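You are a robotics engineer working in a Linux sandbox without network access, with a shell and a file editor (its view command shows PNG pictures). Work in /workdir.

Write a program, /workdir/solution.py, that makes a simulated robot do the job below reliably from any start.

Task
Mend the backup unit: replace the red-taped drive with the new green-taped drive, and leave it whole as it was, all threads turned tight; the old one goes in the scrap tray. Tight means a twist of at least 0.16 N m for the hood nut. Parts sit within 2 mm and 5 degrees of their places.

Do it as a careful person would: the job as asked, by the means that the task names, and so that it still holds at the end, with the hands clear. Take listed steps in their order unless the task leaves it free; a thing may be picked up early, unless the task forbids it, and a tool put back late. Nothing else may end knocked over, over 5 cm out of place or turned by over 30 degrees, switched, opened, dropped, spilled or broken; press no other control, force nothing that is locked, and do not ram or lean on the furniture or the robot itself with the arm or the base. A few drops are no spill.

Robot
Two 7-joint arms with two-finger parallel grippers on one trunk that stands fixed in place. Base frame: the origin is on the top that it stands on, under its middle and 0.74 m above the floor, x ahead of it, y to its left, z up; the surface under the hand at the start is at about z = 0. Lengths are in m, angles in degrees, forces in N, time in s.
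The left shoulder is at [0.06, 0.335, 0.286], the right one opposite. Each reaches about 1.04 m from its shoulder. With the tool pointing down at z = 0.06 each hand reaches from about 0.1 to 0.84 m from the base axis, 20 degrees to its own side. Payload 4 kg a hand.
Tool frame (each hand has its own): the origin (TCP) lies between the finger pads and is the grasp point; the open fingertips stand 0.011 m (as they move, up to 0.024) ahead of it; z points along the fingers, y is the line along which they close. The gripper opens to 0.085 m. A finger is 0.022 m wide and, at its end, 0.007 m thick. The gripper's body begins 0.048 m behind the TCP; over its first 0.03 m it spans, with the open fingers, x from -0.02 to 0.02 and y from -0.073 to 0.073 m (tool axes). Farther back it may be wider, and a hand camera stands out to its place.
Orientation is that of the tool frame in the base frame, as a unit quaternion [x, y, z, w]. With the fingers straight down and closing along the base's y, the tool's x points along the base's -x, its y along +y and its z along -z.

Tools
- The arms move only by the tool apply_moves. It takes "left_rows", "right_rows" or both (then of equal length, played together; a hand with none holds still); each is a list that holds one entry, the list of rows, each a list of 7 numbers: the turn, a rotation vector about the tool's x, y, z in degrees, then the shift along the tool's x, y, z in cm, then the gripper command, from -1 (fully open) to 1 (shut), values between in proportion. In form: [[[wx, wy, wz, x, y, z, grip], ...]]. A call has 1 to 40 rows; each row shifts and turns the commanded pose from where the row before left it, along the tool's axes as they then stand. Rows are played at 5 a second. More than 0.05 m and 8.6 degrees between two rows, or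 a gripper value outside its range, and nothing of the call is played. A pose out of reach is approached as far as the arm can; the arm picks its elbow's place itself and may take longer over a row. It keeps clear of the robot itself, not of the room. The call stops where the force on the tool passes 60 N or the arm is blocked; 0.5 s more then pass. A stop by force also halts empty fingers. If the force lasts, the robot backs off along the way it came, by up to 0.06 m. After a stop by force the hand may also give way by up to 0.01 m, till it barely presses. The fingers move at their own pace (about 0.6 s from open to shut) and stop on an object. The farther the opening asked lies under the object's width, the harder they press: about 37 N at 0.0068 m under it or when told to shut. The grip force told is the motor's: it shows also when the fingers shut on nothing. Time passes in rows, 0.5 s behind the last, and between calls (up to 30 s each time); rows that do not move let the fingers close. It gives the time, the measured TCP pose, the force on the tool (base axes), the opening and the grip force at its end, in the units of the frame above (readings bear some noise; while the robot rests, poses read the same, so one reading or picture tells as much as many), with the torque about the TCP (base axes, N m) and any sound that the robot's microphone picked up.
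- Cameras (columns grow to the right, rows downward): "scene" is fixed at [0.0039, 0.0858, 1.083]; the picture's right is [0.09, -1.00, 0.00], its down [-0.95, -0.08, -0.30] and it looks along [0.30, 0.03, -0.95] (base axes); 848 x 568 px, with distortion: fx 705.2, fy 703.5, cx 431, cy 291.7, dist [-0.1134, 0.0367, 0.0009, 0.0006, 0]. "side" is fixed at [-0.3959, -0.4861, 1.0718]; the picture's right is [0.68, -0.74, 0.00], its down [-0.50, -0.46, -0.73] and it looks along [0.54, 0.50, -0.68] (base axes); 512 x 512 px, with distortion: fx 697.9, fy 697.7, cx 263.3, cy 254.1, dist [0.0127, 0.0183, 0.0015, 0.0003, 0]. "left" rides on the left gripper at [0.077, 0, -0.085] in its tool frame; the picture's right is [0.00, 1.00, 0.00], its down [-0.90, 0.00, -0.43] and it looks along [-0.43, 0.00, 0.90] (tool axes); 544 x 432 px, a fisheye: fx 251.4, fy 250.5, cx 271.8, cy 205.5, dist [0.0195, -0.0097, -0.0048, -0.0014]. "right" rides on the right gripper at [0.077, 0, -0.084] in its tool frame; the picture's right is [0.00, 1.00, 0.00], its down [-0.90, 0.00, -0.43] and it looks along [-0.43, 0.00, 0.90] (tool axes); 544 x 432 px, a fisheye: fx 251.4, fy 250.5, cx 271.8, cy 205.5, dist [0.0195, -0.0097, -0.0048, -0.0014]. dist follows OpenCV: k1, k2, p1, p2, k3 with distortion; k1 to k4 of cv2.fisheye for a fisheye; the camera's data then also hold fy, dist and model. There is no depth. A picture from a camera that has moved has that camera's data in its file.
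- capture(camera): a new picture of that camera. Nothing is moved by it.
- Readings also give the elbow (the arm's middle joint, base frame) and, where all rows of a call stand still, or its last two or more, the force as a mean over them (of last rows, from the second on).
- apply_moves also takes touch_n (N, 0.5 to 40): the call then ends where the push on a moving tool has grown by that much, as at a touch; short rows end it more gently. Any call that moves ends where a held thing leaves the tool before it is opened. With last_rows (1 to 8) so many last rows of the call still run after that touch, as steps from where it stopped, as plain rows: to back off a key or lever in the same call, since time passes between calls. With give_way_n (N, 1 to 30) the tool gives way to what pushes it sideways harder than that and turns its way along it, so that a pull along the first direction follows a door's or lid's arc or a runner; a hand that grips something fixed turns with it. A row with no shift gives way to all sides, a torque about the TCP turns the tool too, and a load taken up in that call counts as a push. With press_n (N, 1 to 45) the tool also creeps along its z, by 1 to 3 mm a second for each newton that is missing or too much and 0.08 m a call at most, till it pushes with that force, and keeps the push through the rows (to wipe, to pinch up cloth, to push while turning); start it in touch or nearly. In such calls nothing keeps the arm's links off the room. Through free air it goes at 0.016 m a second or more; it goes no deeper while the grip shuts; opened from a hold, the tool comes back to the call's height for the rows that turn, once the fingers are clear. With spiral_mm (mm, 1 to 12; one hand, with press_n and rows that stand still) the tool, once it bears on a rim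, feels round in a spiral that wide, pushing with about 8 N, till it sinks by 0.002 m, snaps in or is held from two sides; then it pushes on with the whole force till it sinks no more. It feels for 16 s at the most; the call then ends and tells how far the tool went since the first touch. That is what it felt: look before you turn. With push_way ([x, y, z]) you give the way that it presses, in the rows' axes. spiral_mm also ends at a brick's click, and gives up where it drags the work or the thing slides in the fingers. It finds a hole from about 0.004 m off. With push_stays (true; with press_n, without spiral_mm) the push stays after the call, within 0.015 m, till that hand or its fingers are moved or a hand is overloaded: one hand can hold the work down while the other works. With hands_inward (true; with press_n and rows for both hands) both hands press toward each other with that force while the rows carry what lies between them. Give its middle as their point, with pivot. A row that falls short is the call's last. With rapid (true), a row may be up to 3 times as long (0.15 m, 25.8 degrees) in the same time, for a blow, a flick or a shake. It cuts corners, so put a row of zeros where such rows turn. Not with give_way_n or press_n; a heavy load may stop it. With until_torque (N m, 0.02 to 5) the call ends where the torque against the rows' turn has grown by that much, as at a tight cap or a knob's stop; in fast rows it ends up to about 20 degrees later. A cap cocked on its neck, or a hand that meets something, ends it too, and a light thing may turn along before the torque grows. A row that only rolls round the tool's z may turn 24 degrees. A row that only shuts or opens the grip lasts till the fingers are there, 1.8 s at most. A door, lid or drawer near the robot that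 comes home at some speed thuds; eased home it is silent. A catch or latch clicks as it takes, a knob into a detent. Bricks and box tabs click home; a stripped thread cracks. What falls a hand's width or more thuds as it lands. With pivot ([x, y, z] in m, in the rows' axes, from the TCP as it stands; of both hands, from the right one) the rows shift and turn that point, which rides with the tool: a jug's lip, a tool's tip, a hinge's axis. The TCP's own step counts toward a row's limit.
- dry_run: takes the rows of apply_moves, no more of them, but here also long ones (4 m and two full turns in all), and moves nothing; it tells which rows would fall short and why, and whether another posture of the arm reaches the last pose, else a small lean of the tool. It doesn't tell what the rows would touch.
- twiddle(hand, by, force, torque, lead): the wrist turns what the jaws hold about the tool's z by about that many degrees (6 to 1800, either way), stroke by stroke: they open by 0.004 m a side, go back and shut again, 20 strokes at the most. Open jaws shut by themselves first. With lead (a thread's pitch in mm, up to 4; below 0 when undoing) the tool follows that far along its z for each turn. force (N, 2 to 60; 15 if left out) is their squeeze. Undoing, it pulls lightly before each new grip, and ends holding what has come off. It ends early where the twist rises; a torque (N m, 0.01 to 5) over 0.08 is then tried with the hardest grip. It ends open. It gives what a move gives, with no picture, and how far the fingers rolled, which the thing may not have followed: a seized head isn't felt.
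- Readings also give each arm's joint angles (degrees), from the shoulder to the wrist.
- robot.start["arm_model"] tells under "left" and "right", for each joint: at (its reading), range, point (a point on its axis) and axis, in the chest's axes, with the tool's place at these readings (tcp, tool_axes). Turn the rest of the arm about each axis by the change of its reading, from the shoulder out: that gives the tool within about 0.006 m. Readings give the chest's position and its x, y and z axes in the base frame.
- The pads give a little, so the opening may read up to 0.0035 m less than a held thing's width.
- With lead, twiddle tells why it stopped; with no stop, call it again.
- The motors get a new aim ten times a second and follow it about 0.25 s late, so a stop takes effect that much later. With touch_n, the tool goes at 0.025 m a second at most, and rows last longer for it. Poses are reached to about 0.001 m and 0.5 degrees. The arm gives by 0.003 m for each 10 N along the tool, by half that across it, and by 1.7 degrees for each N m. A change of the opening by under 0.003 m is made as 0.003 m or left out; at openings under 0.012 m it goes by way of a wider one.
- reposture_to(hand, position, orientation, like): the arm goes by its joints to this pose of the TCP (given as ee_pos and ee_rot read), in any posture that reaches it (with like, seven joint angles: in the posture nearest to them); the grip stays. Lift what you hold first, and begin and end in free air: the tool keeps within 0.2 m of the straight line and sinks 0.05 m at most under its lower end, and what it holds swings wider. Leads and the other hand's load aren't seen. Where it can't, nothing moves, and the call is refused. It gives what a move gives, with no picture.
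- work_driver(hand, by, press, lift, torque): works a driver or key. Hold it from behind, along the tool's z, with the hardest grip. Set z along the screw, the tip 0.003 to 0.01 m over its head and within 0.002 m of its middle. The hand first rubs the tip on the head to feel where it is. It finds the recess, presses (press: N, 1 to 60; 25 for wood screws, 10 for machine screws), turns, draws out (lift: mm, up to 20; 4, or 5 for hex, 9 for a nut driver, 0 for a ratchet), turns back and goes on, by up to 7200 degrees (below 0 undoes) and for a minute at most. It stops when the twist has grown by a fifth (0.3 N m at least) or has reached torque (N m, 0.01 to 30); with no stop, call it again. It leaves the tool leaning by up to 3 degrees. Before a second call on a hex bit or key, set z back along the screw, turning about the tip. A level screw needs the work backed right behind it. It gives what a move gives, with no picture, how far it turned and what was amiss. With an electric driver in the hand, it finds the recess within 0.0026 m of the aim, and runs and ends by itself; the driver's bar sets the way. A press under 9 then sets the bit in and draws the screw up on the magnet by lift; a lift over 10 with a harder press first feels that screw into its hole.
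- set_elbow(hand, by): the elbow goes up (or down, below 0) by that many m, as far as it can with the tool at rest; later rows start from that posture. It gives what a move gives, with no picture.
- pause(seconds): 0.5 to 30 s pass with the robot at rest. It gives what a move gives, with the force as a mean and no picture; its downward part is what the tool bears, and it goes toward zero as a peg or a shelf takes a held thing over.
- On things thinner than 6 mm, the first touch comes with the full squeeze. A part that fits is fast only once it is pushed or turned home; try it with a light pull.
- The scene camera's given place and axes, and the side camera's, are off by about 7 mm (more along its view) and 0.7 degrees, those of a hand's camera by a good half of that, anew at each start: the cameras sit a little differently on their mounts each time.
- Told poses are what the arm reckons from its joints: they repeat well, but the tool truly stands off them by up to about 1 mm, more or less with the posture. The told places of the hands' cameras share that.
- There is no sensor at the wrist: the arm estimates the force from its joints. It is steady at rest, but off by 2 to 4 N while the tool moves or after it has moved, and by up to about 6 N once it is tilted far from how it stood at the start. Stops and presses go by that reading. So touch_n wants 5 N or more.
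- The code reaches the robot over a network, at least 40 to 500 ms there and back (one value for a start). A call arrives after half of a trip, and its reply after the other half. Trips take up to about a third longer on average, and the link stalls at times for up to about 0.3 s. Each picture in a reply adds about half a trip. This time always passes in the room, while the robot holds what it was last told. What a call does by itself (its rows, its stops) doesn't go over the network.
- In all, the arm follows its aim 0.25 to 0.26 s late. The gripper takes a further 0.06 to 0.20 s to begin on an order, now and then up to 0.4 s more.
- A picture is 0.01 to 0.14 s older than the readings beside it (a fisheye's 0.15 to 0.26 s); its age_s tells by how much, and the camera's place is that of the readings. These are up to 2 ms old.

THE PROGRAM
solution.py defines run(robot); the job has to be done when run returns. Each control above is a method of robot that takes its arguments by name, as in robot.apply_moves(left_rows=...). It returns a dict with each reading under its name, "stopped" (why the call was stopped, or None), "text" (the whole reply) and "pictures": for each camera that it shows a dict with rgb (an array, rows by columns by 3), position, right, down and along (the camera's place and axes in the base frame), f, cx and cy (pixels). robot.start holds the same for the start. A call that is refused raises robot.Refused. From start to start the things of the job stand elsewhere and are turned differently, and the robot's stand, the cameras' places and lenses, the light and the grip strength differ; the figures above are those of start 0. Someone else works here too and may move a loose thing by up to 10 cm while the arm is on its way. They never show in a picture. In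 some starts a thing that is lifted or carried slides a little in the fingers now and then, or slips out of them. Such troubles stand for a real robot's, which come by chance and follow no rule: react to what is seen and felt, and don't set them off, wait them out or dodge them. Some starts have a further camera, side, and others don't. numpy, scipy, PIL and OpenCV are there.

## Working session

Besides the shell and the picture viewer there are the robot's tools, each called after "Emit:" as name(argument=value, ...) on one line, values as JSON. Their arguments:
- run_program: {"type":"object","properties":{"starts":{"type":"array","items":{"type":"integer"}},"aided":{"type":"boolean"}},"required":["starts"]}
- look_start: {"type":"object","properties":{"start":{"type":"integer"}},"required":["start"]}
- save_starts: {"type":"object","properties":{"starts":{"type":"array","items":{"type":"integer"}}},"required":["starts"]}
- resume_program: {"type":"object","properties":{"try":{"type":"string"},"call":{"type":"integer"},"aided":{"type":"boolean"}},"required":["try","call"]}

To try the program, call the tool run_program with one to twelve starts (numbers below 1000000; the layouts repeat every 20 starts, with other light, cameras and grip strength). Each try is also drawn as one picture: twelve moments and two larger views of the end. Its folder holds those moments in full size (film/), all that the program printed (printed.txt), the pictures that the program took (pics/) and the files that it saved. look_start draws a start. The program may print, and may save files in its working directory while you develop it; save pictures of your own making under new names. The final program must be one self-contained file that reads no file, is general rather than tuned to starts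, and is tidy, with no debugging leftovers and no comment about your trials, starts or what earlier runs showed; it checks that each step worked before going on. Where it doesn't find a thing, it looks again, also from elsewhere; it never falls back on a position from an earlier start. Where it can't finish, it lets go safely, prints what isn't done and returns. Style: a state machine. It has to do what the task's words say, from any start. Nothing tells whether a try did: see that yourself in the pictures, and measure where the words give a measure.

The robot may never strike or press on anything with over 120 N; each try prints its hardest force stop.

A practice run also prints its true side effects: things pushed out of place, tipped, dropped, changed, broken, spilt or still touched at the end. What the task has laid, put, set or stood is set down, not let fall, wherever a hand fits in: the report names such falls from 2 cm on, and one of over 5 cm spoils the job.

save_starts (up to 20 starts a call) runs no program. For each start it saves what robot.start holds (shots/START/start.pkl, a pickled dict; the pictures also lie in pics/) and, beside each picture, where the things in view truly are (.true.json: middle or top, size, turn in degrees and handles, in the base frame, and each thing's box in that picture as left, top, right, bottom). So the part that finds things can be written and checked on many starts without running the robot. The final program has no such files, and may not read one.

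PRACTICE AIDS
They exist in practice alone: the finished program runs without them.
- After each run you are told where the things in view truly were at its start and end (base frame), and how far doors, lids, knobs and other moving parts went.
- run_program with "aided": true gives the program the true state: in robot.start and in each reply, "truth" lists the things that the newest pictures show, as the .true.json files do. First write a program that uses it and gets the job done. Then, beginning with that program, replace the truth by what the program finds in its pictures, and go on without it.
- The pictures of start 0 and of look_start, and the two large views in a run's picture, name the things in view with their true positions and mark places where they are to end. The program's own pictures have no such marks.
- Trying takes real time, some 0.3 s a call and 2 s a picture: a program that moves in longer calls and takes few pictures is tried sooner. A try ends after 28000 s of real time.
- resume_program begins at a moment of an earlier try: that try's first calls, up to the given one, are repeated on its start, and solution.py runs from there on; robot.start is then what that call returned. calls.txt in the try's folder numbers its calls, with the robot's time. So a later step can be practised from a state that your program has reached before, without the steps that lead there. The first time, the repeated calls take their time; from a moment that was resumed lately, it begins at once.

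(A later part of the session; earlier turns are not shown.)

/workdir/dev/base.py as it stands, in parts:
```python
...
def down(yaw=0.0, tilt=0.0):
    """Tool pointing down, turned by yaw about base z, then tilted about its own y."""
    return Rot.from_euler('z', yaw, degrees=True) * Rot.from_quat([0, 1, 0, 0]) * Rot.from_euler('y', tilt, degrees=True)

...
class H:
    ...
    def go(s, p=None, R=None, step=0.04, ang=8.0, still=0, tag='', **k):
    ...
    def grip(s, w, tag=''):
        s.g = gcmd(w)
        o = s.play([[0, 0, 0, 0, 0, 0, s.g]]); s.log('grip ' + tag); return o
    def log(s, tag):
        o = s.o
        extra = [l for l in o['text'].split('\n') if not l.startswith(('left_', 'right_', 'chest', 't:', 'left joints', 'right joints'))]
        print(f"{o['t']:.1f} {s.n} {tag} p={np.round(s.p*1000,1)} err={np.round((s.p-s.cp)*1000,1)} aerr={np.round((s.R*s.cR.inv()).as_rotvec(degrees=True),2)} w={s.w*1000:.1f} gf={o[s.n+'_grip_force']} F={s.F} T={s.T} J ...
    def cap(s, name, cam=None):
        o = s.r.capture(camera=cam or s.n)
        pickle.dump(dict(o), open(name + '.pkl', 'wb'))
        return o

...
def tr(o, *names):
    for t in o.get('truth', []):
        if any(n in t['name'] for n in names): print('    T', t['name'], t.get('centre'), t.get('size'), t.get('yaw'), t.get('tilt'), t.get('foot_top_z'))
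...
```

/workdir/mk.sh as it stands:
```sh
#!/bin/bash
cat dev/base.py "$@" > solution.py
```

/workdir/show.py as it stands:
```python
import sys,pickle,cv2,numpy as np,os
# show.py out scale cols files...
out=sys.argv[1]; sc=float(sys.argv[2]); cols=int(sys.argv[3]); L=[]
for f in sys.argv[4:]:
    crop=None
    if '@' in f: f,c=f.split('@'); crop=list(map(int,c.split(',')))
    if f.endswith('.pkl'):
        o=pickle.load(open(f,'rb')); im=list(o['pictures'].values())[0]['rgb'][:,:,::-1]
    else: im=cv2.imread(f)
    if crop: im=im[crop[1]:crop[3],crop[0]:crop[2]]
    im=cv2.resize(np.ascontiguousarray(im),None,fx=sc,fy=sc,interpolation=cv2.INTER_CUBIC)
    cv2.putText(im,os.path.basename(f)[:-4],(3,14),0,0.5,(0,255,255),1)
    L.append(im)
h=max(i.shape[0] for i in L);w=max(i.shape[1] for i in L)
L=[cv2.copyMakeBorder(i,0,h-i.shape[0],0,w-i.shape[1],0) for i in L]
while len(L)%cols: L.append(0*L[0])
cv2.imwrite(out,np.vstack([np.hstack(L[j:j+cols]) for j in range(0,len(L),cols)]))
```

```bash
cd /workdir; R=$(ls -d runs/* | tail -1); echo $R; cat $R/printed.txt | grep -v "back p" | cut -c1-230
```

```text
runs/004_start0
1.6 left go  p=[380.  619.5 399.4] err=[ 0.  -0.5 -0.6] aerr=[0.   0.11 0.  ] w=85.2 gf=0.1 F=[ 1.   1.  -0.9] T=[-0.17  0.09 -0.01] J=[-18, 18, 36, 71, -10, 95, -128] []
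4.8 right go  p=[289.6 -50.5 300.6] err=[-0.4 -0.5  0.6] aerr=[-0.16 -0.16 -0.  ] w=85.2 gf=0.1 F=[ 0.8 -0.1  0.5] T=[0.07 0.14 0.12] J=[44, 9, -8, 98, 2, 73, 38] []
6.7 right go  p=[290.   80.1 239.7] err=[ 0.   0.1 -0.3] aerr=[-0.41 -0.08  0.16] w=85.2 gf=0.1 F=[ 1.1 -0.2  1.1] T=[-0.01  0.12  0.07] J=[55, 26, -9, 86, 4, 69, 26] []
8.2 right go  p=[290.3  83.6 189.5] err=[ 0.3 -0.4 -0.5] aerr=[-0.16 -0.   -0.  ] w=85.2 gf=0.0 F=[ 0.6 -0.3  0.7] T=[0.12 0.06 0.21] J=[55, 29, -9, 91, 5, 60, 25] []
9.5 right grip  p=[290.2  83.5 189.7] err=[ 0.2 -0.5 -0.3] aerr=[-0.24 -0.08 -0.  ] w=34.4 gf=0.0 F=[ 0.7 -0.2  0.5] T=[0.11 0.07 0.21] J=[55, 29, -9, 91, 5, 60, 25] []
11.0 right go  p=[290.1  83.5 157.8] err=[ 0.1 -0.5 -0.2] aerr=[-0.24 -0.08 -0.  ] w=34.4 gf=0.1 F=[ 1.2 -0.7  0.6] T=[0.08 0.34 0.27] J=[55, 31, -9, 94, 6, 56, 24] []
13.3 right wind p=[289.7  83.9 158.1] err=[-0.3 -0.1  0.1] aerr=[   0.     -0.39 -119.91] w=34.4 gf=0.0 F=[ 2.   0.5 -0.2] T=[-0.21  0.41  0.18] J=[103, 52, 79, 96, -52, 78, -46] []
17.7 right turn p=[290.2  83.5 158.3] err=[ 0.2 -0.5  0.3] aerr=[-1.0000e-01 -1.0000e-01  1.2038e+02] w=20.8 gf=21.5 F=[-1.2  0.6 -2.9] T=[-0.01  0.27  0.08] J=[21, 65, -90, 93, 65, 88, 97] []
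6.977699518203735
26.7 right turn p=[290.2  83.3 159.1] err=[ 0.2 -0.7  1.1] aerr=[  0.     0.   120.27] w=20.8 gf=22.0 F=[-2.6  0.4 -4.6] T=[0.03 0.19 0.07] J=[21, 65, -90, 92, 65, 88, 97] []
8.276120901107788
35.9 right turn p=[290.2  83.4 159.9] err=[ 0.2 -0.6  1.9] aerr=[ -0.2   -0.   120.27] w=20.8 gf=22.3 F=[-1.5  1.6 -2.8] T=[0.15 0.16 0.11] J=[21, 65, -90, 92, 65, 89, 97] []
8.52256727218628
46.4 right turn p=[291.5  84.1 161.4] err=[1.5 0.1 3.4] aerr=[  0.2   -0.2  120.49] w=20.8 gf=22.3 F=[-0.6  2.  -2.3] T=[ 0.15 -0.08  0.07] J=[21, 65, -90, 92, 65, 89, 98] []
6.783728837966919
54.8 right turn p=[290.3  83.2 162. ] err=[ 0.3 -0.8  4. ] aerr=[ 1.0000e-01 -1.0000e-01  1.2049e+02] w=20.8 gf=22.4 F=[-1.9  1.  -2.3] T=[0.25 0.42 0.03] J=[21, 65, -90, 92, 65, 89, 97] []
6.1946120262146
63.6 right turn p=[289.8  83.  163.2] err=[-0.2 -1.   5.2] aerr=[  0.     0.   120.27] w=20.8 gf=22.4 F=[-4.4  0.7 -0.6] T=[-0.05  0.2   0.03] J=[21, 64, -90, 92, 65, 89, 97] []
6.1996917724609375
72.8 right turn p=[290.5  83.4 164. ] err=[ 0.5 -0.6  6. ] aerr=[  0.    -0.2  120.49] w=20.8 gf=22.7 F=[-2.7  1.4 -1.9] T=[0.12 0.25 0.01] J=[21, 65, -90, 92, 65, 89, 97] []
5.909580707550049
    T hood nut [0.29, 0.215, 0.141] [0.023, 0.023, 0.016] -90.0 0 [0.133, 0.149]
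    T hood nut [0.291, 0.083, 0.145] [0.023, 0.023, 0.016] 54.0 0 [0.137, 0.153]
134.2 right tw p=[290.6  84.4 171.5] err=[ 0.6  0.4 13.5] aerr=[ -1.01  -1.01 179.35] w=22.0 gf=36.6 F=[ 0.7 -0.8  0.6] T=[0.06 0.15 0.1 ] J=[24, 46, -66, 92, 45, 70, 170] ['fingers rolled: -720.0', 'strokes: 5', 'stopped: it has 
139.5 right go  p=[290.2  84.4 198.9] err=[ 0.2  0.4 -1.1] aerr=[0.   0.   0.16] w=22.0 gf=36.7 F=[0.8 0.2 0.3] T=[ 0.03  0.18 -0.01] J=[46, 30, -22, 90, 12, 63, 19] []
    T hood nut [0.29, 0.215, 0.141] [0.023, 0.023, 0.016] -90.0 0 [0.133, 0.149]
    T hood nut [0.29, 0.085, 0.179] [0.023, 0.023, 0.016] -124.0 1 [0.17, 0.187]
142.2 right go  p=[ 430.5 -180.1  199. ] err=[ 0.5 -0.1 -1. ] aerr=[0.08 0.08 0.16] w=22.0 gf=37.2 F=[0.  1.3 0.4] T=[-0.26  0.07  0.19] J=[7, 21, -19, 104, 8, 57, 60] []
143.7 right go  p=[ 430.4 -179.9   46.5] err=[ 0.4  0.1 -1.5] aerr=[0.16 0.   0.16] w=22.0 gf=37.1 F=[ 0.9 -0.2  0.2] T=[0.06 0.13 0.18] J=[12, 36, -14, 114, 16, 31, 53] []
146.1 right go  p=[ 429.9 -179.9   36.3] err=[-0.1  0.1 13.3] aerr=[0.08 0.08 0.16] w=22.0 gf=37.3 F=[ 0.6 -0.5  1.6] T=[0.13 0.19 0.27] J=[12, 38, -13, 115, 16, 29, 53] ["stopped in row 8 (right hand): the force on the tool chang
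147.4 right grip  p=[ 429.9 -179.9   36.3] err=[0. 0. 0.] aerr=[0. 0. 0.] w=40.0 gf=0.1 F=[ 1.1 -0.4  0.9] T=[0.13 0.17 0.28] J=[12, 38, -13, 115, 16, 29, 53] []
    T black hood [0.29, 0.149, 0.123] [0.156, 0.092, 0.074] -90.0 0 [0.086, 0.16]
    T hood nut [0.29, 0.215, 0.141] [0.023, 0.023, 0.016] -90.0 0 [0.133, 0.149]
    T hood nut [0.43, -0.179, 0.016] [0.023, 0.023, 0.016] -124.0 0 [0.008, 0.024]
149.1 right go  p=[ 430.2 -180.1   83.7] err=[ 0.2 -0.1  0.7] aerr=[0.   0.   0.16] w=40.0 gf=0.1 F=[ 1.9 -0.9 -0.2] T=[ 0.05  0.24 -0.03] J=[10, 32, -16, 113, 14, 37, 55] []
151.0 right go  p=[ 429.9 -179.4  210.8] err=[-0.1  0.6  0.8] aerr=[ 0.08 -0.08  0.24] w=40.0 gf=0.0 F=[0.3 0.3 0.3] T=[-0.16  0.02  0.01] J=[6, 20, -21, 103, 8, 59, 60] []
153.9 right go  p=[291.3 216.8 209.7] err=[ 1.3  0.8 -0.3] aerr=[-0.16 -0.    0.08] w=40.0 gf=0.1 F=[ 1.9 -0.1  0.3] T=[0.16 0.09 0.13] J=[58, 45, -22, 59, 15, 78, 14] []
154.9 right go  p=[291.2 216.5 190.4] err=[1.2 0.5 0.4] aerr=[0.   0.   0.16] w=40.0 gf=0.1 F=[ 0.7  0.1 -0.7] T=[-0.07  0.2   0.27] J=[57, 46, -21, 62, 16, 75, 14] []
156.0 right grip  p=[291.1 216.3 190.1] err=[1.1 0.3 0.1] aerr=[-0.    0.16  0.16] w=34.0 gf=0.1 F=[ 0.5  0.  -0.7] T=[-0.05  0.18  0.29] J=[57, 46, -21, 62, 16, 75, 14] []
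157.5 right go  p=[291.5 216.5 157.9] err=[ 1.5  0.5 -0.1] aerr=[-0.    0.16  0.16] w=34.0 gf=0.0 F=[1.4 0.3 1.1] T=[-0.14  0.29  0.13] J=[57, 48, -21, 65, 16, 70, 13] []
159.7 right wind p=[291.6 217.  158.4] err=[1.6 1.  0.4] aerr=[ 1.0000e-01 -1.0000e-01 -1.2049e+02] w=34.0 gf=0.0 F=[ 1.6 -0.5  1.1] T=[-0.01  0.22  0.08] J=[94, 58, 66, 67, -51, 84, -67] []
164.7 right turn p=[290.2 215.3 158.6] err=[ 0.2 -0.7  0.6] aerr=[ -0.2   -0.2  119.91] w=20.8 gf=22.6 F=[-1.4 -5.  -1.3] T=[0.24 0.08 0.07] J=[43, 58, -61, 65, 49, 81, 114] []
8.569323778152466
174.5 right turn p=[290.4 215.6 158.9] err=[ 0.4 -0.4  0.9] aerr=[1.0000e-01 2.9000e-01 1.2038e+02] w=22.0 gf=35.0 F=[-2.2 -5.8 -1.5] T=[0.23 0.26 0.15] J=[43, 59, -63, 64, 50, 82, 114] []
10.859413862228394
184.8 right turn p=[290.1 215.3 159.7] err=[ 0.1 -0.7  1.7] aerr=[1.0000e-01 1.0000e-01 1.2049e+02] w=22.4 gf=35.7 F=[-3.1 -4.4 -2.2] T=[0.1  0.38 0.23] J=[42, 60, -64, 64, 52, 83, 113] []
9.540635108947754
195.2 right turn p=[290.  215.4 161.5] err=[ 0.  -0.6  3.5] aerr=[ -0.     0.2  120.13] w=20.8 gf=29.0 F=[-3.5 -5.  -2.5] T=[ 0.07  0.22 -0.02] J=[42, 60, -66, 64, 53, 84, 113] []
10.559834718704224
205.2 right turn p=[289.9 215.5 162.6] err=[-0.1 -0.5  4.6] aerr=[  0.2    0.39 120.27] w=20.8 gf=22.6 F=[-4.4 -4.4  0.3] T=[0.05 0.19 0.07] J=[42, 61, -68, 64, 54, 85, 112] []
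8.375589847564697
215.5 right turn p=[290.8 216.1 163.7] err=[0.8 0.1 5.7] aerr=[  0.2    0.   120.38] w=22.0 gf=34.4 F=[-2.9 -1.7 -0.8] T=[-0.05  0.17  0.23] J=[42, 60, -64, 64, 51, 84, 114] []
7.878936052322388
225.9 right turn p=[290.7 216.  164.7] err=[0.7 0.  6.7] aerr=[  0.    -0.2  120.13] w=22.4 gf=36.6 F=[-2.8 -4.2 -0.8] T=[0.05 0.04 0.11] J=[42, 61, -67, 64, 54, 85, 112] []
6.902602910995483
    T hood nut [0.291, 0.216, 0.145] [0.023, 0.023, 0.016] 123.0 0 [0.137, 0.153]
    T hood nut [0.43, -0.179, 0.016] [0.023, 0.023, 0.016] -124.0 0 [0.008, 0.024]
270.9 right tw p=[290.5 216.1 171.6] err=[ 0.5  0.1 13.6] aerr=[ -0.23  -0.   159.64] w=20.8 gf=36.9 F=[ 1.7 -0.5 -0.3] T=[ 0.08  0.19 -0.05] J=[50, 50, -38, 64, 29, 75, 165] ['fingers rolled: -520.0', 'strokes: 4', 'stopped: it h
275.8 right go  p=[290.3 216.2 199.4] err=[ 0.3  0.2 -0.6] aerr=[0.08 0.08 0.16] w=20.8 gf=22.9 F=[ 0.4 -0.1 -0.7] T=[-0.05  0.14  0.09] J=[66, 44, -2, 62, 1, 75, 22] []
    T hood nut [0.29, 0.216, 0.179] [0.023, 0.023, 0.016] 113.0 0 [0.171, 0.187]
    T hood nut [0.43, -0.179, 0.016] [0.023, 0.023, 0.016] -124.0 0 [0.008, 0.024]
278.9 right go  p=[ 432.2 -129.7  199.8] err=[ 2.2  0.3 -0.2] aerr=[0.08 0.08 0.16] w=20.8 gf=22.6 F=[-0.1 -0.9  0.1] T=[ 0.08  0.05 -0.03] J=[28, 22, 0, 100, 0, 58, 62] []
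280.4 right go  p=[ 432.1 -129.2   47.1] err=[ 2.1  0.8 -0.9] aerr=[0.16 0.   0.32] w=20.8 gf=23.2 F=[ 0.6 -0.6  0.5] T=[-0.05 -0.1   0.21] J=[29, 37, 1, 110, -1, 33, 63] []
283.0 right go  p=[ 431.9 -129.2   36.5] err=[ 1.9  0.8 13.5] aerr=[-0.    0.16  0.16] w=20.8 gf=22.9 F=[ 0.5 -0.3  1.2] T=[-0.02  0.05  0.22] J=[29, 38, 1, 111, -1, 31, 63] ["stopped in row 9 (right hand): the force on the tool c
284.1 right grip  p=[ 432.1 -129.1   36.5] err=[0.2 0.1 0. ] aerr=[0. 0. 0.] w=40.0 gf=0.0 F=[ 1.  -0.2  0.7] T=[-0.01  0.08  0.23] J=[29, 38, 1, 111, -1, 31, 63] []
    T black hood [0.291, 0.15, 0.123] [0.156, 0.092, 0.074] -90.0 0 [0.086, 0.16]
    T hood nut [0.432, -0.129, 0.016] [0.023, 0.023, 0.016] 113.0 0 [0.008, 0.024]
    T hood nut [0.43, -0.179, 0.016] [0.023, 0.023, 0.016] -124.0 0 [0.008, 0.024]
285.6 right go  p=[ 429.3 -130.3   83.3] err=[-0.7 -0.3  0.3] aerr=[0.16 0.   0.16] w=40.0 gf=0.0 F=[ 0.2 -0.5  0.6] T=[ 0.05  0.   -0.21] J=[28, 33, 0, 109, 0, 38, 62] []
287.5 right go  p=[ 430.  -130.6  210.3] err=[ 0.  -0.6  0.3] aerr=[0.16 0.   0.32] w=40.0 gf=0.1 F=[ 0.  -0.1 -0.5] T=[ 0.    0.07 -0.08] J=[28, 21, -1, 100, 0, 59, 62] []
289.8 right go  p=[289.4 150.6 209.8] err=[-0.6  0.6 -0.2] aerr=[-0.16 -0.    0.16] w=40.0 gf=0.0 F=[ 0.6 -1.3 -0.2] T=[ 0.15 -0.04  0.05] J=[62, 35, -4, 76, 3, 69, 24] []
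292.0 right go  p=[289.5 149.3 161.4] err=[-0.5 -0.7 -0.6] aerr=[-0.    0.16  0.16] w=40.0 gf=0.0 F=[ 1.2 -0.5  0.9] T=[-0.04  0.25  0.21] J=[62, 38, -4, 81, 3, 62, 24] []
293.3 right grip  p=[289.9 149.4 161.7] err=[-0.1 -0.6 -0.3] aerr=[0.08 0.24 0.16] w=16.0 gf=36.7 F=[ 1.7 -0.5  2.4] T=[-0.28  0.27  0.03] J=[62, 38, -4, 81, 3, 62, 24] []
296.0 right go  p=[289.8 149.8 179.5] err=[-0.2 -0.2 -0.5] aerr=[-0.    0.16  0.16] w=16.0 gf=36.8 F=[ 1.   0.1 -0.9] T=[-0.22  0.1  -0.05] J=[62, 36, -5, 79, 3, 64, 24] []
299.1 right go  p=[289.4 150.  244.3] err=[-0.6  0.  -0.7] aerr=[-0.    0.16  0.16] w=15.6 gf=37.0 F=[ 1.6  0.4 -0.9] T=[-0.18  0.23 -0.14] J=[63, 33, -3, 72, 2, 74, 25] []
    T clamp bar [0.29, 0.15, 0.125] [0.146, 0.024, 0.01] -90.0 0 [0.12, 0.13]
    T black hood [0.289, 0.15, 0.206] [0.156, 0.092, 0.074] -90.0 0 [0.169, 0.243]
    T green-taped drive [0.325, 0.0, 0.058] [0.01, 0.07, 0.1] -90.0 0 [0.008, 0.108]
    T hood nut [0.432, -0.129, 0.016] [0.023, 0.023, 0.016] 113.0 0 [0.008, 0.024]
    T hood nut [0.43, -0.179, 0.016] [0.023, 0.023, 0.016] -124.0 0 [0.008, 0.024]
    T scrap None [0.154, 0.119] -90.0 None None
    T backup unit case [0.29, 0.15, 0.077] [0.156, 0.092, 0.137] -90.0 0 [0.008, 0.145]
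    T teal work board [0.345, 0.15, 0.019] [0.76, 0.28, 0.038] -90.0 0 [0.0, 0.038]
    T scrap tray [0.325, -0.135, 0.026] [0.16, 0.125, 0.035] -90.0 0 [0.008, 0.043]
    T rumpled work t-shirt [0.592, -0.057, 0.044] None None None None
    T drive leaflet [0.624, 0.362, 0.133] [0.42, 0.193, 0.265] -93.0 0 [0.0, 0.265]
301.0 right go  p=[420.  150.  244.3] err=[ 0.   0.  -0.7] aerr=[-0.08  0.08  0.16] w=15.6 gf=36.9 F=[ 1.5 -1.1 -1.4] T=[0.02 0.21 0.07] J=[52, 43, -3, 54, 2, 83, 36] []
302.5 right go  p=[420.  150.1  99.2] err=[0.  0.1 0.2] aerr=[ 0.   -0.16  0.16] w=15.6 gf=36.5 F=[ 1.5 -0.4  0.1] T=[0.03 0.19 0.13] J=[52, 50, -3, 68, 3, 62, 35] []
305.6 right go  p=[419.8 150.   83.6] err=[-0.2  0.   9.6] aerr=[0.   0.   0.16] w=15.6 gf=36.1 F=[ 0.6 -2.3  2.1] T=[0.18 0.37 0.31] J=[51, 51, -3, 69, 3, 60, 35] ["stopped in row 11 (right hand): the force on the tool changed by
306.9 right grip  p=[419.9 150.   83.5] err=[ 0.1  0.  -0.1] aerr=[0. 0. 0.] w=40.0 gf=0.1 F=[ 1.1 -0.5  0.7] T=[0.01 0.21 0.22] J=[51, 51, -3, 69, 3, 60, 35] []
    T black hood [0.42, 0.151, 0.045] [0.156, 0.092, 0.074] -90.0 0 [0.008, 0.082]
    T hood nut [0.432, -0.129, 0.016] [0.023, 0.023, 0.016] 113.0 0 [0.008, 0.024]
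    T hood nut [0.43, -0.179, 0.016] [0.023, 0.023, 0.016] -124.0 0 [0.008, 0.024]
308.4 right go  p=[419.7 150.  134.1] err=[-0.3  0.   0.1] aerr=[0.16 0.   0.16] w=40.0 gf=0.0 F=[ 0.  -1.  -0.1] T=[ 0.    0.04 -0.06] J=[51, 48, -4, 66, 3, 66, 35] []
309.9 right go  p=[419.1 150.  210.3] err=[-0.9  0.   0.3] aerr=[ 0.08 -0.08  0.16] w=40.0 gf=0.1 F=[ 1.  -0.5 -0.9] T=[0.07 0.2  0.1 ] J=[51, 44, -4, 59, 3, 77, 35] []
311.2 right grip  p=[419.4 150.  210. ] err=[-0.6  0.   0. ] aerr=[ 0.16  0.   -0.32] w=85.2 gf=0.1 F=[ 1.3 -0.6 -0.5] T=[0.1  0.21 0.11] J=[51, 44, -4, 58, 3, 77, 35] []
312.9 right go  p=[289.2  80.3 240. ] err=[-0.8  0.3  0. ] aerr=[ 0.08 -0.08 -0.32] w=85.2 gf=0.0 F=[0.3 0.2 0.2] T=[-0.04  0.15  0.16] J=[56, 25, -6, 87, 3, 68, 26] []
    T clamp bar [0.29, 0.15, 0.125] [0.146, 0.024, 0.01] -90.0 0 [0.12, 0.13]
    T black hood [0.42, 0.151, 0.045] [0.156, 0.092, 0.074] -90.0 0 [0.008, 0.082]
    T blue-taped drive [0.291, 0.195, 0.07] [0.01, 0.07, 0.1] -90.0 0 [0.02, 0.12]
    T blue-taped drive [0.29, 0.165, 0.07] [0.01, 0.07, 0.1] -90.0 0 [0.02, 0.12]
    T blue-taped drive [0.29, 0.105, 0.07] [0.01, 0.07, 0.1] -90.0 0 [0.02, 0.12]
    T green-taped drive [0.325, 0.0, 0.058] [0.01, 0.07, 0.1] -90.0 0 [0.008, 0.108]
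    T hood nut [0.432, -0.129, 0.016] [0.023, 0.023, 0.016] 113.0 0 [0.008, 0.024]
    T hood nut [0.43, -0.179, 0.016] [0.023, 0.023, 0.016] -124.0 0 [0.008, 0.024]
    T red-taped drive [0.29, 0.135, 0.07] [0.01, 0.07, 0.1] -90.0 0 [0.02, 0.12]
    T scrap None [0.154, 0.119] -90.0 None None
    T backup unit case [0.29, 0.15, 0.077] [0.156, 0.092, 0.137] -90.0 0 [0.008, 0.145]
    T teal work board [0.345, 0.15, 0.019] [0.76, 0.28, 0.038] -90.0 0 [0.0, 0.038]
    T scrap tray [0.325, -0.135, 0.026] [0.16, 0.125, 0.035] -90.0 0 [0.008, 0.043]
    T rumpled work t-shirt [0.592, -0.057, 0.044] None None None None
314.5 right go  p=[289.4 120.2 189.9] err=[-0.6  0.2 -0.1] aerr=[ 0.    0.   -0.32] w=85.2 gf=0.1 F=[ 0.8 -0.8  0.6] T=[0.06 0.24 0.05] J=[60, 32, -5, 84, 3, 63, 24] []
318.0 right go  p=[290.4 150.6 189.6] err=[ 0.4  0.6 -0.4] aerr=[-0.23 -0.23  0.11] w=85.2 gf=0.0 F=[ 0.4 -1.2  0.3] T=[0.07 0.11 0.14] J=[49, 39, -28, 77, 19, 68, 101] []
321.5 right go  p=[289.3 120.6 189.7] err=[-0.7  0.6 -0.3] aerr=[-0.08  0.08 -0.  ] w=85.2 gf=0.1 F=[ 0.9 -0.5  0.3] T=[0.11 0.15 0.06] J=[59, 33, -6, 84, 4, 63, 24] []
```

```bash
cd /workdir; R=runs/004_start0; python3 show.py a.png 1.15 3 $R/h0.pkl $R/h1.pkl $R/h3.pkl $R/i0.pkl $R/i1.pkl $R/i2.pkl; grep -o "stopped in row.*" $R/printed.txt; tail -3 $R/calls.txt
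```

```text
stopped in row 8 (right hand): the force on the tool changed by as much as was asked; the commanded pose now lies on the row's line, as far along as the tool got"]
stopped in row 9 (right hand): the force on the tool changed by as much as was asked; the commanded pose now lies on the row's line, as far along as the tool got"]
stopped in row 11 (right hand): the force on the tool changed by as much as was asked; the commanded pose now lies on the row's line, as far along as the tool got"]
89 318.0 s apply_moves
90 318.2 s capture
91 321.5 s apply_moves
```

View /workdir/a.png

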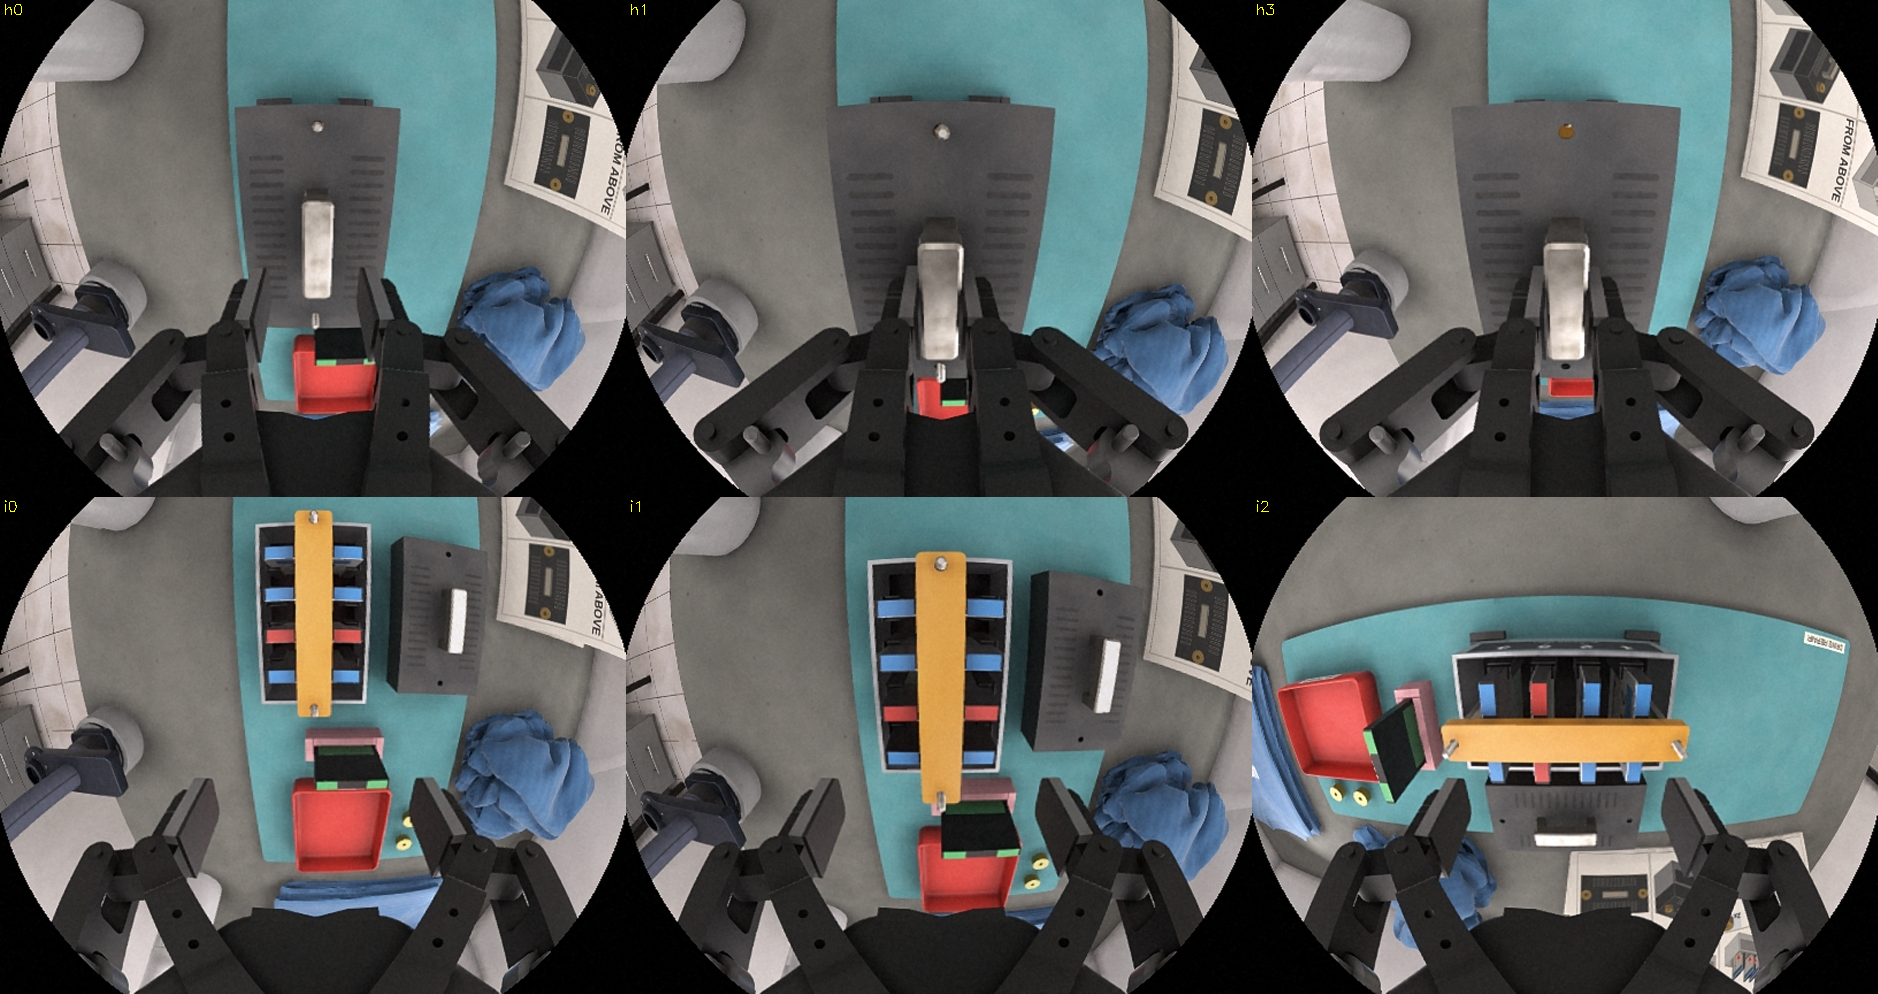

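```bash
cd /workdir; python3 - <<'E'
s=open('dev/base.py').read()
a=s.index('        print(f"{o[');b=s.index('\n',a)
s=s[:a]+'''        f = lambda v, k=1, n=1: ' '.join(f'{x*k:.{n}f}' for x in v)
        if tag.strip() != 'go' or extra: print(f"{o['t']:.0f} {tag} p={f(s.p,1000)} e={f(s.p-s.cp,1000)} a={f((s.R*s.cR.inv()).as_rotvec(degrees=True))} w={s.w*1000:.1f}/{o[s.n+'_grip_force']:.0f} F={f(s.F)} T={f(s.T,1,2)} {' | '.join(e[:110] for e in extra)}")'''+s[b:]
open('dev/base.py','w').write(s)
E
cat > dev/e4.py <<'E'
def run(robot):
    A = H(robot, 'right'); c = np.array([0.29, 0.15])
    for w in (0.085, 0.07, 0.04, 0.022):
        A.go([c[0], c[1]+0.17, 0.19], down(-90)) if w == 0.085 else None
        A.grip(w); A.go([c[0], c[1]+0.17, 0.045]); A.go([c[0], c[1]+0.17, 0.01], step=0.002, touch_n=5, still=0, tag='tip'); A.go([c[0], c[1]+0.17, 0.05], down(-90))
    A.go([c[0], c[1]+0.17, 0.19]); A.grip(0.04)
    A.go([c[0], c[1], 0.19]); A.cap('b0')
    A.go([c[0], c[1], 0.1455], step=0.01, tag='at bar'); A.grip(0.0); A.cap('b1')
    A.go([c[0], c[1], 0.175], step=0.004, still=3, tag='lift'); A.cap('b2')
    A.go([c[0], c[1], 0.2]); A.go([c[0]+0.15, c[1]-0.17, 0.2]); A.go([c[0]+0.15, c[1]-0.17, 0.05])
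    A.go([c[0]+0.15, c[1]-0.17, 0.02], step=0.002, touch_n=6); A.grip(0.04); tr(A.cap('b3'), 'bar')
    A.go([c[0]+0.15, c[1]-0.17, 0.10], down(-90)); A.cap('b4')
    A.go([c[0]+0.15, c[1]-0.17, 0.19]); A.grip(0.085)
    y = c[1]-0.015
    A.go([c[0], y-0.05, 0.19]); A.cap('d0')
    A.go([c[0], y, 0.16]); A.cap('d1')
    A.go([c[0], y, 0.115], step=0.01, touch_n=8, tag='at drive'); A.grip(0.0); A.cap('d2')
    for i in range(8):
        A.go(A.cp + [0, 0, 0.0015], still=2, tag='pull')
    tr(A.cap('d3'), 'red-', 'case')
    A.go([c[0], y, 0.22], down(-90), step=0.01, still=3, tag='out'); tr(A.cap('d4'), 'red-', 'case')
    A.go([c[0], y-0.075, 0.24]); A.cap('d5')
E
./mk.sh dev/e4.py
```

```text
(no output)
```

Emit:
resume_program(try="004_start0", call=91, aided=true)

```text
start 0: the program ran to its end; ended at 400 s after 56 calls; force stops 0; side effects: bu failed is still touched; picture: runs/005_start0/film.png
truly, at the start (base frame, m): black hood middle [0.29, 0.15, 0.123], turned -90.0 degrees; green-taped drive middle [0.325, 0.0, 0.058], turned -90.0 degrees; hood nut middle [0.29, 0.216, 0.141], turned -90.0 degrees; hood nut middle [0.29, 0.084, 0.141], turned -90.0 degrees; scrap top [0.325, -0.135, 0.012], turned -90.0 degrees; rumpled work t-shirt middle [0.592, -0.057, 0.044], its own corners (two of the hem, then the upper outer ends) [[0.498, -0.065, 0.003], [0.602, -0.039, 0.002], [0.511, -0.186, 0.012], [0.523, 0.002, 0.001]], the middle of its top edge [0.702, -0.089, 0.005], 12% lying open; drive leaflet middle [0.624, 0.362, 0.133], turned -93.0 degrees; backup unit case middle [0.29, 0.15, 0.077], turned -90.0 degrees; teal work board middle [0.345, 0.15, 0.019], turned -90.0 degrees; scrap tray middle [0.325, -0.135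, 0.026], turned -90.0 degrees
truly, at the end (base frame, m): clamp bar middle [0.442, -0.019, 0.013], turned -90.0 degrees; black hood middle [0.42, 0.151, 0.045], turned -90.0 degrees; blue-taped drive middle [0.29, 0.195, 0.07], turned -90.0 degrees; blue-taped drive middle [0.29, 0.165, 0.07], turned -90.0 degrees; blue-taped drive middle [0.29, 0.105, 0.07], turned -90.0 degrees; green-taped drive middle [0.325, 0.0, 0.058], turned -90.0 degrees; hood nut middle [0.432, -0.129, 0.016], turned 113.0 degrees; hood nut middle [0.43, -0.179, 0.016], turned -124.0 degrees; red-taped drive middle [0.29, 0.067, 0.195], turned -90.0 degrees; scrap top [0.325, -0.135, 0.012], turned -90.0 degrees; backup unit case middle [0.29, 0.15, 0.077], turned -90.0 degrees; teal work board middle [0.345, 0.15, 0.019], turned -90.0 degrees; scrap tray middle [0.325, -0.135, 0.026], turned -90.0 degrees; rumpled work t-shirt middle [0.592, -0.057, 0.044], its own corners (two of the hem, then the upper outer ends) [[0.498, -0.065, 0.003], [0.602, -0.039, 0.002], [0.511, -0.186, 0.012], [0.523, 0.002, 0.001]], the middle of its top edge [0.702, -0.089, 0.005], 12% lying open
s was asked; the commanded pose now 
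353 grip  p=289.3 320.3 189.9 e=-0.7 0.3 -0.1 a=-0.1 -0.1 0.2 w=40.4/0 F=1.0 -0.5 0.7 T=0.00 0.08 0.18 
357 go at bar p=290.5 150.0 145.3 e=0.5 0.0 -0.2 a=-0.1 -0.1 0.2 w=40.4/0 F=0.3 -0.3 1.3 T=0.08 0.01 0.25 
358 grip  p=290.5 149.9 145.7 e=0.5 -0.1 0.2 a=0.0 -0.2 0.2 w=24.0/37 F=0.6 -0.7 1.4 T=0.16 0.04 0.21 
361 go lift p=290.3 150.6 175.2 e=0.3 0.6 0.2 a=-0.1 -0.1 0.2 w=24.0/36 F=0.3 -0.1 -0.5 T=0.10 0.12 -0.03 
369 go  p=441.7 -19.3 33.8 e=1.7 0.7 13.8 a=-0.1 -0.1 0.2 w=24.0/37 F=0.9 -1.0 0.6 T=0.15 0.23 0.13 stopped in row 12 (right hand): the force on the tool changed by as much as was asked; the commanded pose now 
370 grip  p=441.8 -19.2 33.8 e=0.1 0.1 0.0 a=-0.0 0.0 0.2 w=40.0/0 F=0.6 -0.7 0.0 T=0.09 0.18 0.12 
    T clamp bar [0.442, -0.019, 0.013] [0.146, 0.024, 0.01] -90.0 0 [0.008, 0.018]
375 grip  p=440.0 -19.6 189.9 e=0.0 0.4 -0.1 a=-0.1 -0.1 0.3 w=85.2/0 F=0.2 0.2 0.2 T=-0.10 -0.03 0.03 
381 go at drive p=289.0 134.9 114.2 e=-1.0 -0.1 -0.8 a=-0.1 -0.1 0.3 w=85.2/0 F=1.1 -0.5 0.8 T=0.01 0.06 0.23 
383 grip  p=290.5 135.0 115.1 e=1.5 0.1 0.9 a=-0.1 -0.2 -0.2 w=70.0/37 F=3.4 -1.4 3.1 T=0.02 0.06 0.15 
385 go pull p=290.4 135.0 115.1 e=1.4 0.1 -0.6 a=-0.1 -0.2 -0.2 w=70.0/36 F=3.8 -0.3 -0.5 T=0.06 0.02 0.15 
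386 go pull p=290.4 135.0 115.1 e=1.4 0.1 -2.1 a=-0.1 -0.2 -0.2 w=70.0/37 F=4.1 0.3 -2.3 T=0.08 0.01 0.15 
387 go pull p=290.0 134.8 118.7 e=1.0 -0.1 0.0 a=0.0 -0.3 -0.2 w=70.0/37 F=1.2 -1.9 -1.2 T=0.22 -0.19 0.05 heard: pop
389 go pull p=289.8 134.8 120.2 e=0.8 -0.1 0.0 a=0.0 -0.3 -0.2 w=70.0/36 F=0.4 -1.4 -0.6 T=0.12 -0.09 0.06 
390 go pull p=289.9 134.8 122.0 e=0.9 -0.1 0.3 a=-0.1 -0.2 -0.2 w=70.0/36 F=0.7 -1.1 -0.1 T=0.11 0.03 0.03 
391 go pull p=290.0 134.9 123.0 e=1.0 0.0 -0.2 a=-0.1 -0.2 -0.2 w=70.0/36 F=1.0 -0.8 0.1 T=0.06 0.08 0.03 
393 go pull p=290.2 134.8 124.6 e=1.2 -0.1 -0.1 a=-0.1 -0.2 -0.2 w=70.0/36 F=1.1 -0.7 -1.6 T=0.05 0.20 -0.01 
394 go pull p=290.2 134.8 126.4 e=1.2 -0.1 0.2 a=-0.1 -0.2 -0.2 w=70.0/37 F=0.1 -0.5 -0.2 T=0.04 0.05 -0.06 
    T red-taped drive [0.29, 0.135, 0.081] [0.01, 0.07, 0.1] -90.0 0 [0.031, 0.131]
    T backup unit case [0.29, 0.15, 0.077] [0.156, 0.092, 0.137] -90.0 0 [0.008, 0.145]
398 go out p=290.3 135.1 220.6 e=0.3 0.1 0.6 a=-0.2 -0.0 -0.1 w=70.0/37 F=-0.2 -0.3 -0.7 T=-0.02 -0.01 -0.14 
    T red-taped drive [0.29, 0.135, 0.175] [0.01, 0.07, 0.1] -90.0 0 [0.125, 0.225]
    T backup unit case [0.29, 0.15, 0.077] [0.156, 0.092, 0.137] -90.0 0 [0.008, 0.145]
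```

```bash
cd /workdir; R=runs/005_start0; grep tip $R/printed.txt | cut -c1-100; python3 show.py a.png 1.15 3 $R/b1.pkl $R/b2.pkl $R/d0.pkl $R/d1.pkl $R/d2.pkl $R/d4.pkl; tail -8 $R/calls.txt
```

```text
330 go tip p=291.4 320.1 19.0 e=1.4 0.1 9.0 a=0.2 -0.2 0.2 w=85.2/0 F=0.5 -1.3 1.7 T=0.09 0.17 0.38 
337 go tip p=289.8 320.1 24.1 e=-0.2 0.1 14.1 a=0.0 -0.2 -0.3 w=70.4/0 F=0.2 -0.2 1.7 T=-0.04 0.22 0
343 go tip p=290.3 319.5 30.3 e=0.3 -0.5 20.3 a=-0.0 0.2 0.2 w=40.4/0 F=0.4 -1.8 1.2 T=0.05 0.19 0.0
349 go tip p=289.7 320.1 31.8 e=-0.3 0.1 21.8 a=-0.0 0.2 -0.3 w=22.4/0 F=0.1 -0.6 2.1 T=0.07 0.00 0.
140 391.4 s apply_moves
141 392.8 s apply_moves
142 394.1 s apply_moves
143 394.4 s capture
144 397.8 s apply_moves
145 398.1 s capture
146 399.5 s apply_moves
147 399.8 s capture
```

View /workdir/a.png

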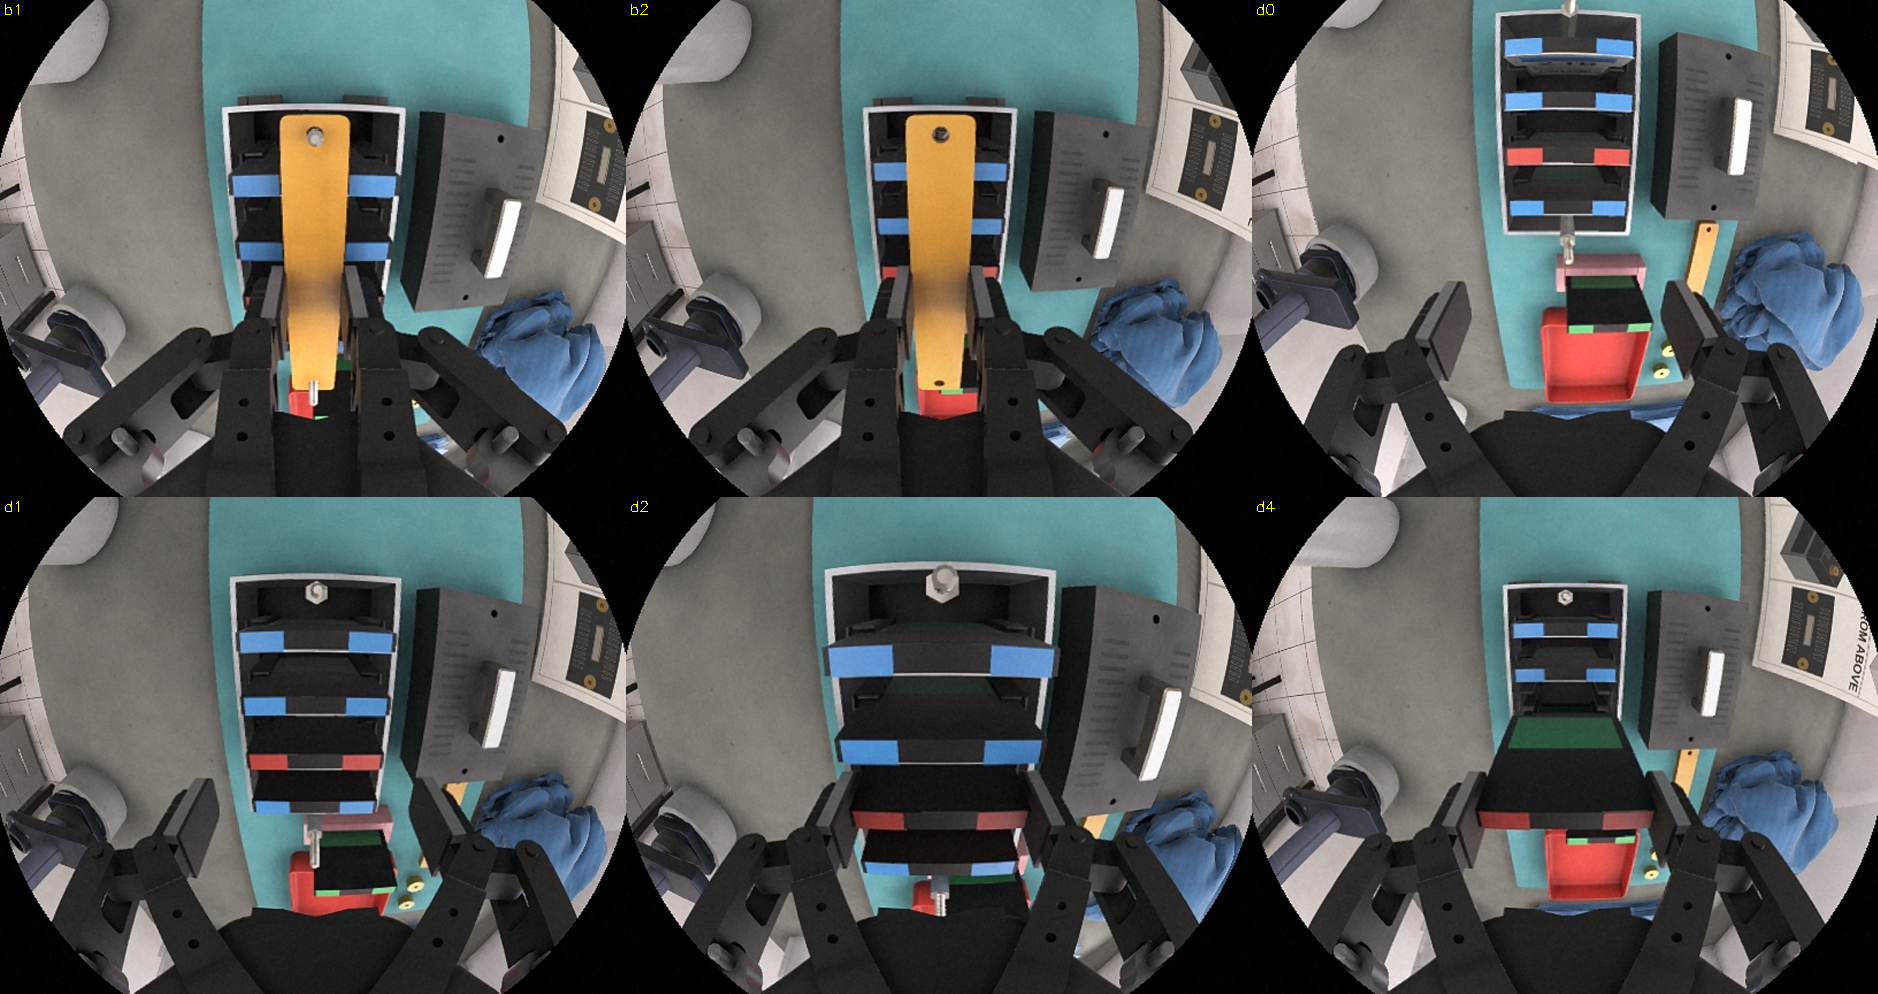

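```bash
cd /workdir; cat > dev/e5.py <<'E'
def run(robot):
    A = H(robot, 'right', 1.0); c = np.array([0.29, 0.15]); y = c[1]-0.015
    A.go([c[0], y, 0.26], down(-90))
    A.go([0.325, -0.14, 0.26]); A.go([0.345, -0.16, 0.2], down(-90, 70), tag='tilt'); print(A.o['right_joint angles'], A.o['right_elbow'])
    A.go([0.325, -0.165, 0.075], tag='low'); print(A.o['right_joint angles'], A.o['right_elbow']); A.cap('t0'); A.cap('t0s', 'side')
    A.go([0.325, -0.165, 0.04], step=0.002, touch_n=5, tag='touch'); tr(A.cap('t1'), 'red-', 'tray'); A.cap('t1s', 'side')
    A.grip(0.08); tr(A.cap('t2'), 'red-', 'tray')
    A.go([0.335, -0.165, 0.2], down(-90, 70)); A.go([0.325, -0.06, 0.22], down(-90), tag='up');  print(A.o['right_joint angles'], A.o['right_elbow'])
    A.grip(0.085)
    A.go([c[0], y-0.077, 0.18]); A.cap('s0')
    A.go([c[0], y-0.04, 0.16]); A.cap('s1')
    A.go([0.325, -0.05, 0.17]); A.cap('g0')
    A.go([0.325, 0, 0.15]); A.go([0.325, 0, 0.103], step=0.01, tag='at green'); A.grip(0); tr(A.cap('g1'), 'green')
    A.go([0.325, 0, 0.16], step=0.01, tag='lift'); A.go([0.325, 0, 0.26]); A.go([c[0], y, 0.26]); A.go([c[0], y, 0.2]); tr(A.cap('g2'), 'green')
    for d in [(0, 0), (0, 1.5), (0, 3), (0, -3), (1.5, 0), (3, 0), (0, 4.5)]:
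        p = np.array([c[0]+d[0]/1000, y+d[1]/1000, 0.2])
        A.go(p, down(-90)); A.go(p - [0, 0, 0.05], step=0.003, touch_n=5, tag=f'try {d}')
        A.go([p[0], p[1], 0.2], down(-90), step=0.01)
    A.go([c[0], y, 0.2]); tr(A.cap('g3'), 'green')
    A.go([c[0], y, 0.105], step=0.003, touch_n=5, tag='in'); tr(A.cap('g4'), 'green')
    for i in range(10):
        A.go(A.cp - [0, 0, 0.001], still=2, tag='push')
        if A.F[2] > 22: break
    tr(A.cap('g5'), 'green')
    A.grip(0.085); A.go([c[0], y, 0.2], down(-90)); tr(A.cap('g6'), 'green')
E
./mk.sh dev/e5.py
```

```text
(no output)
```

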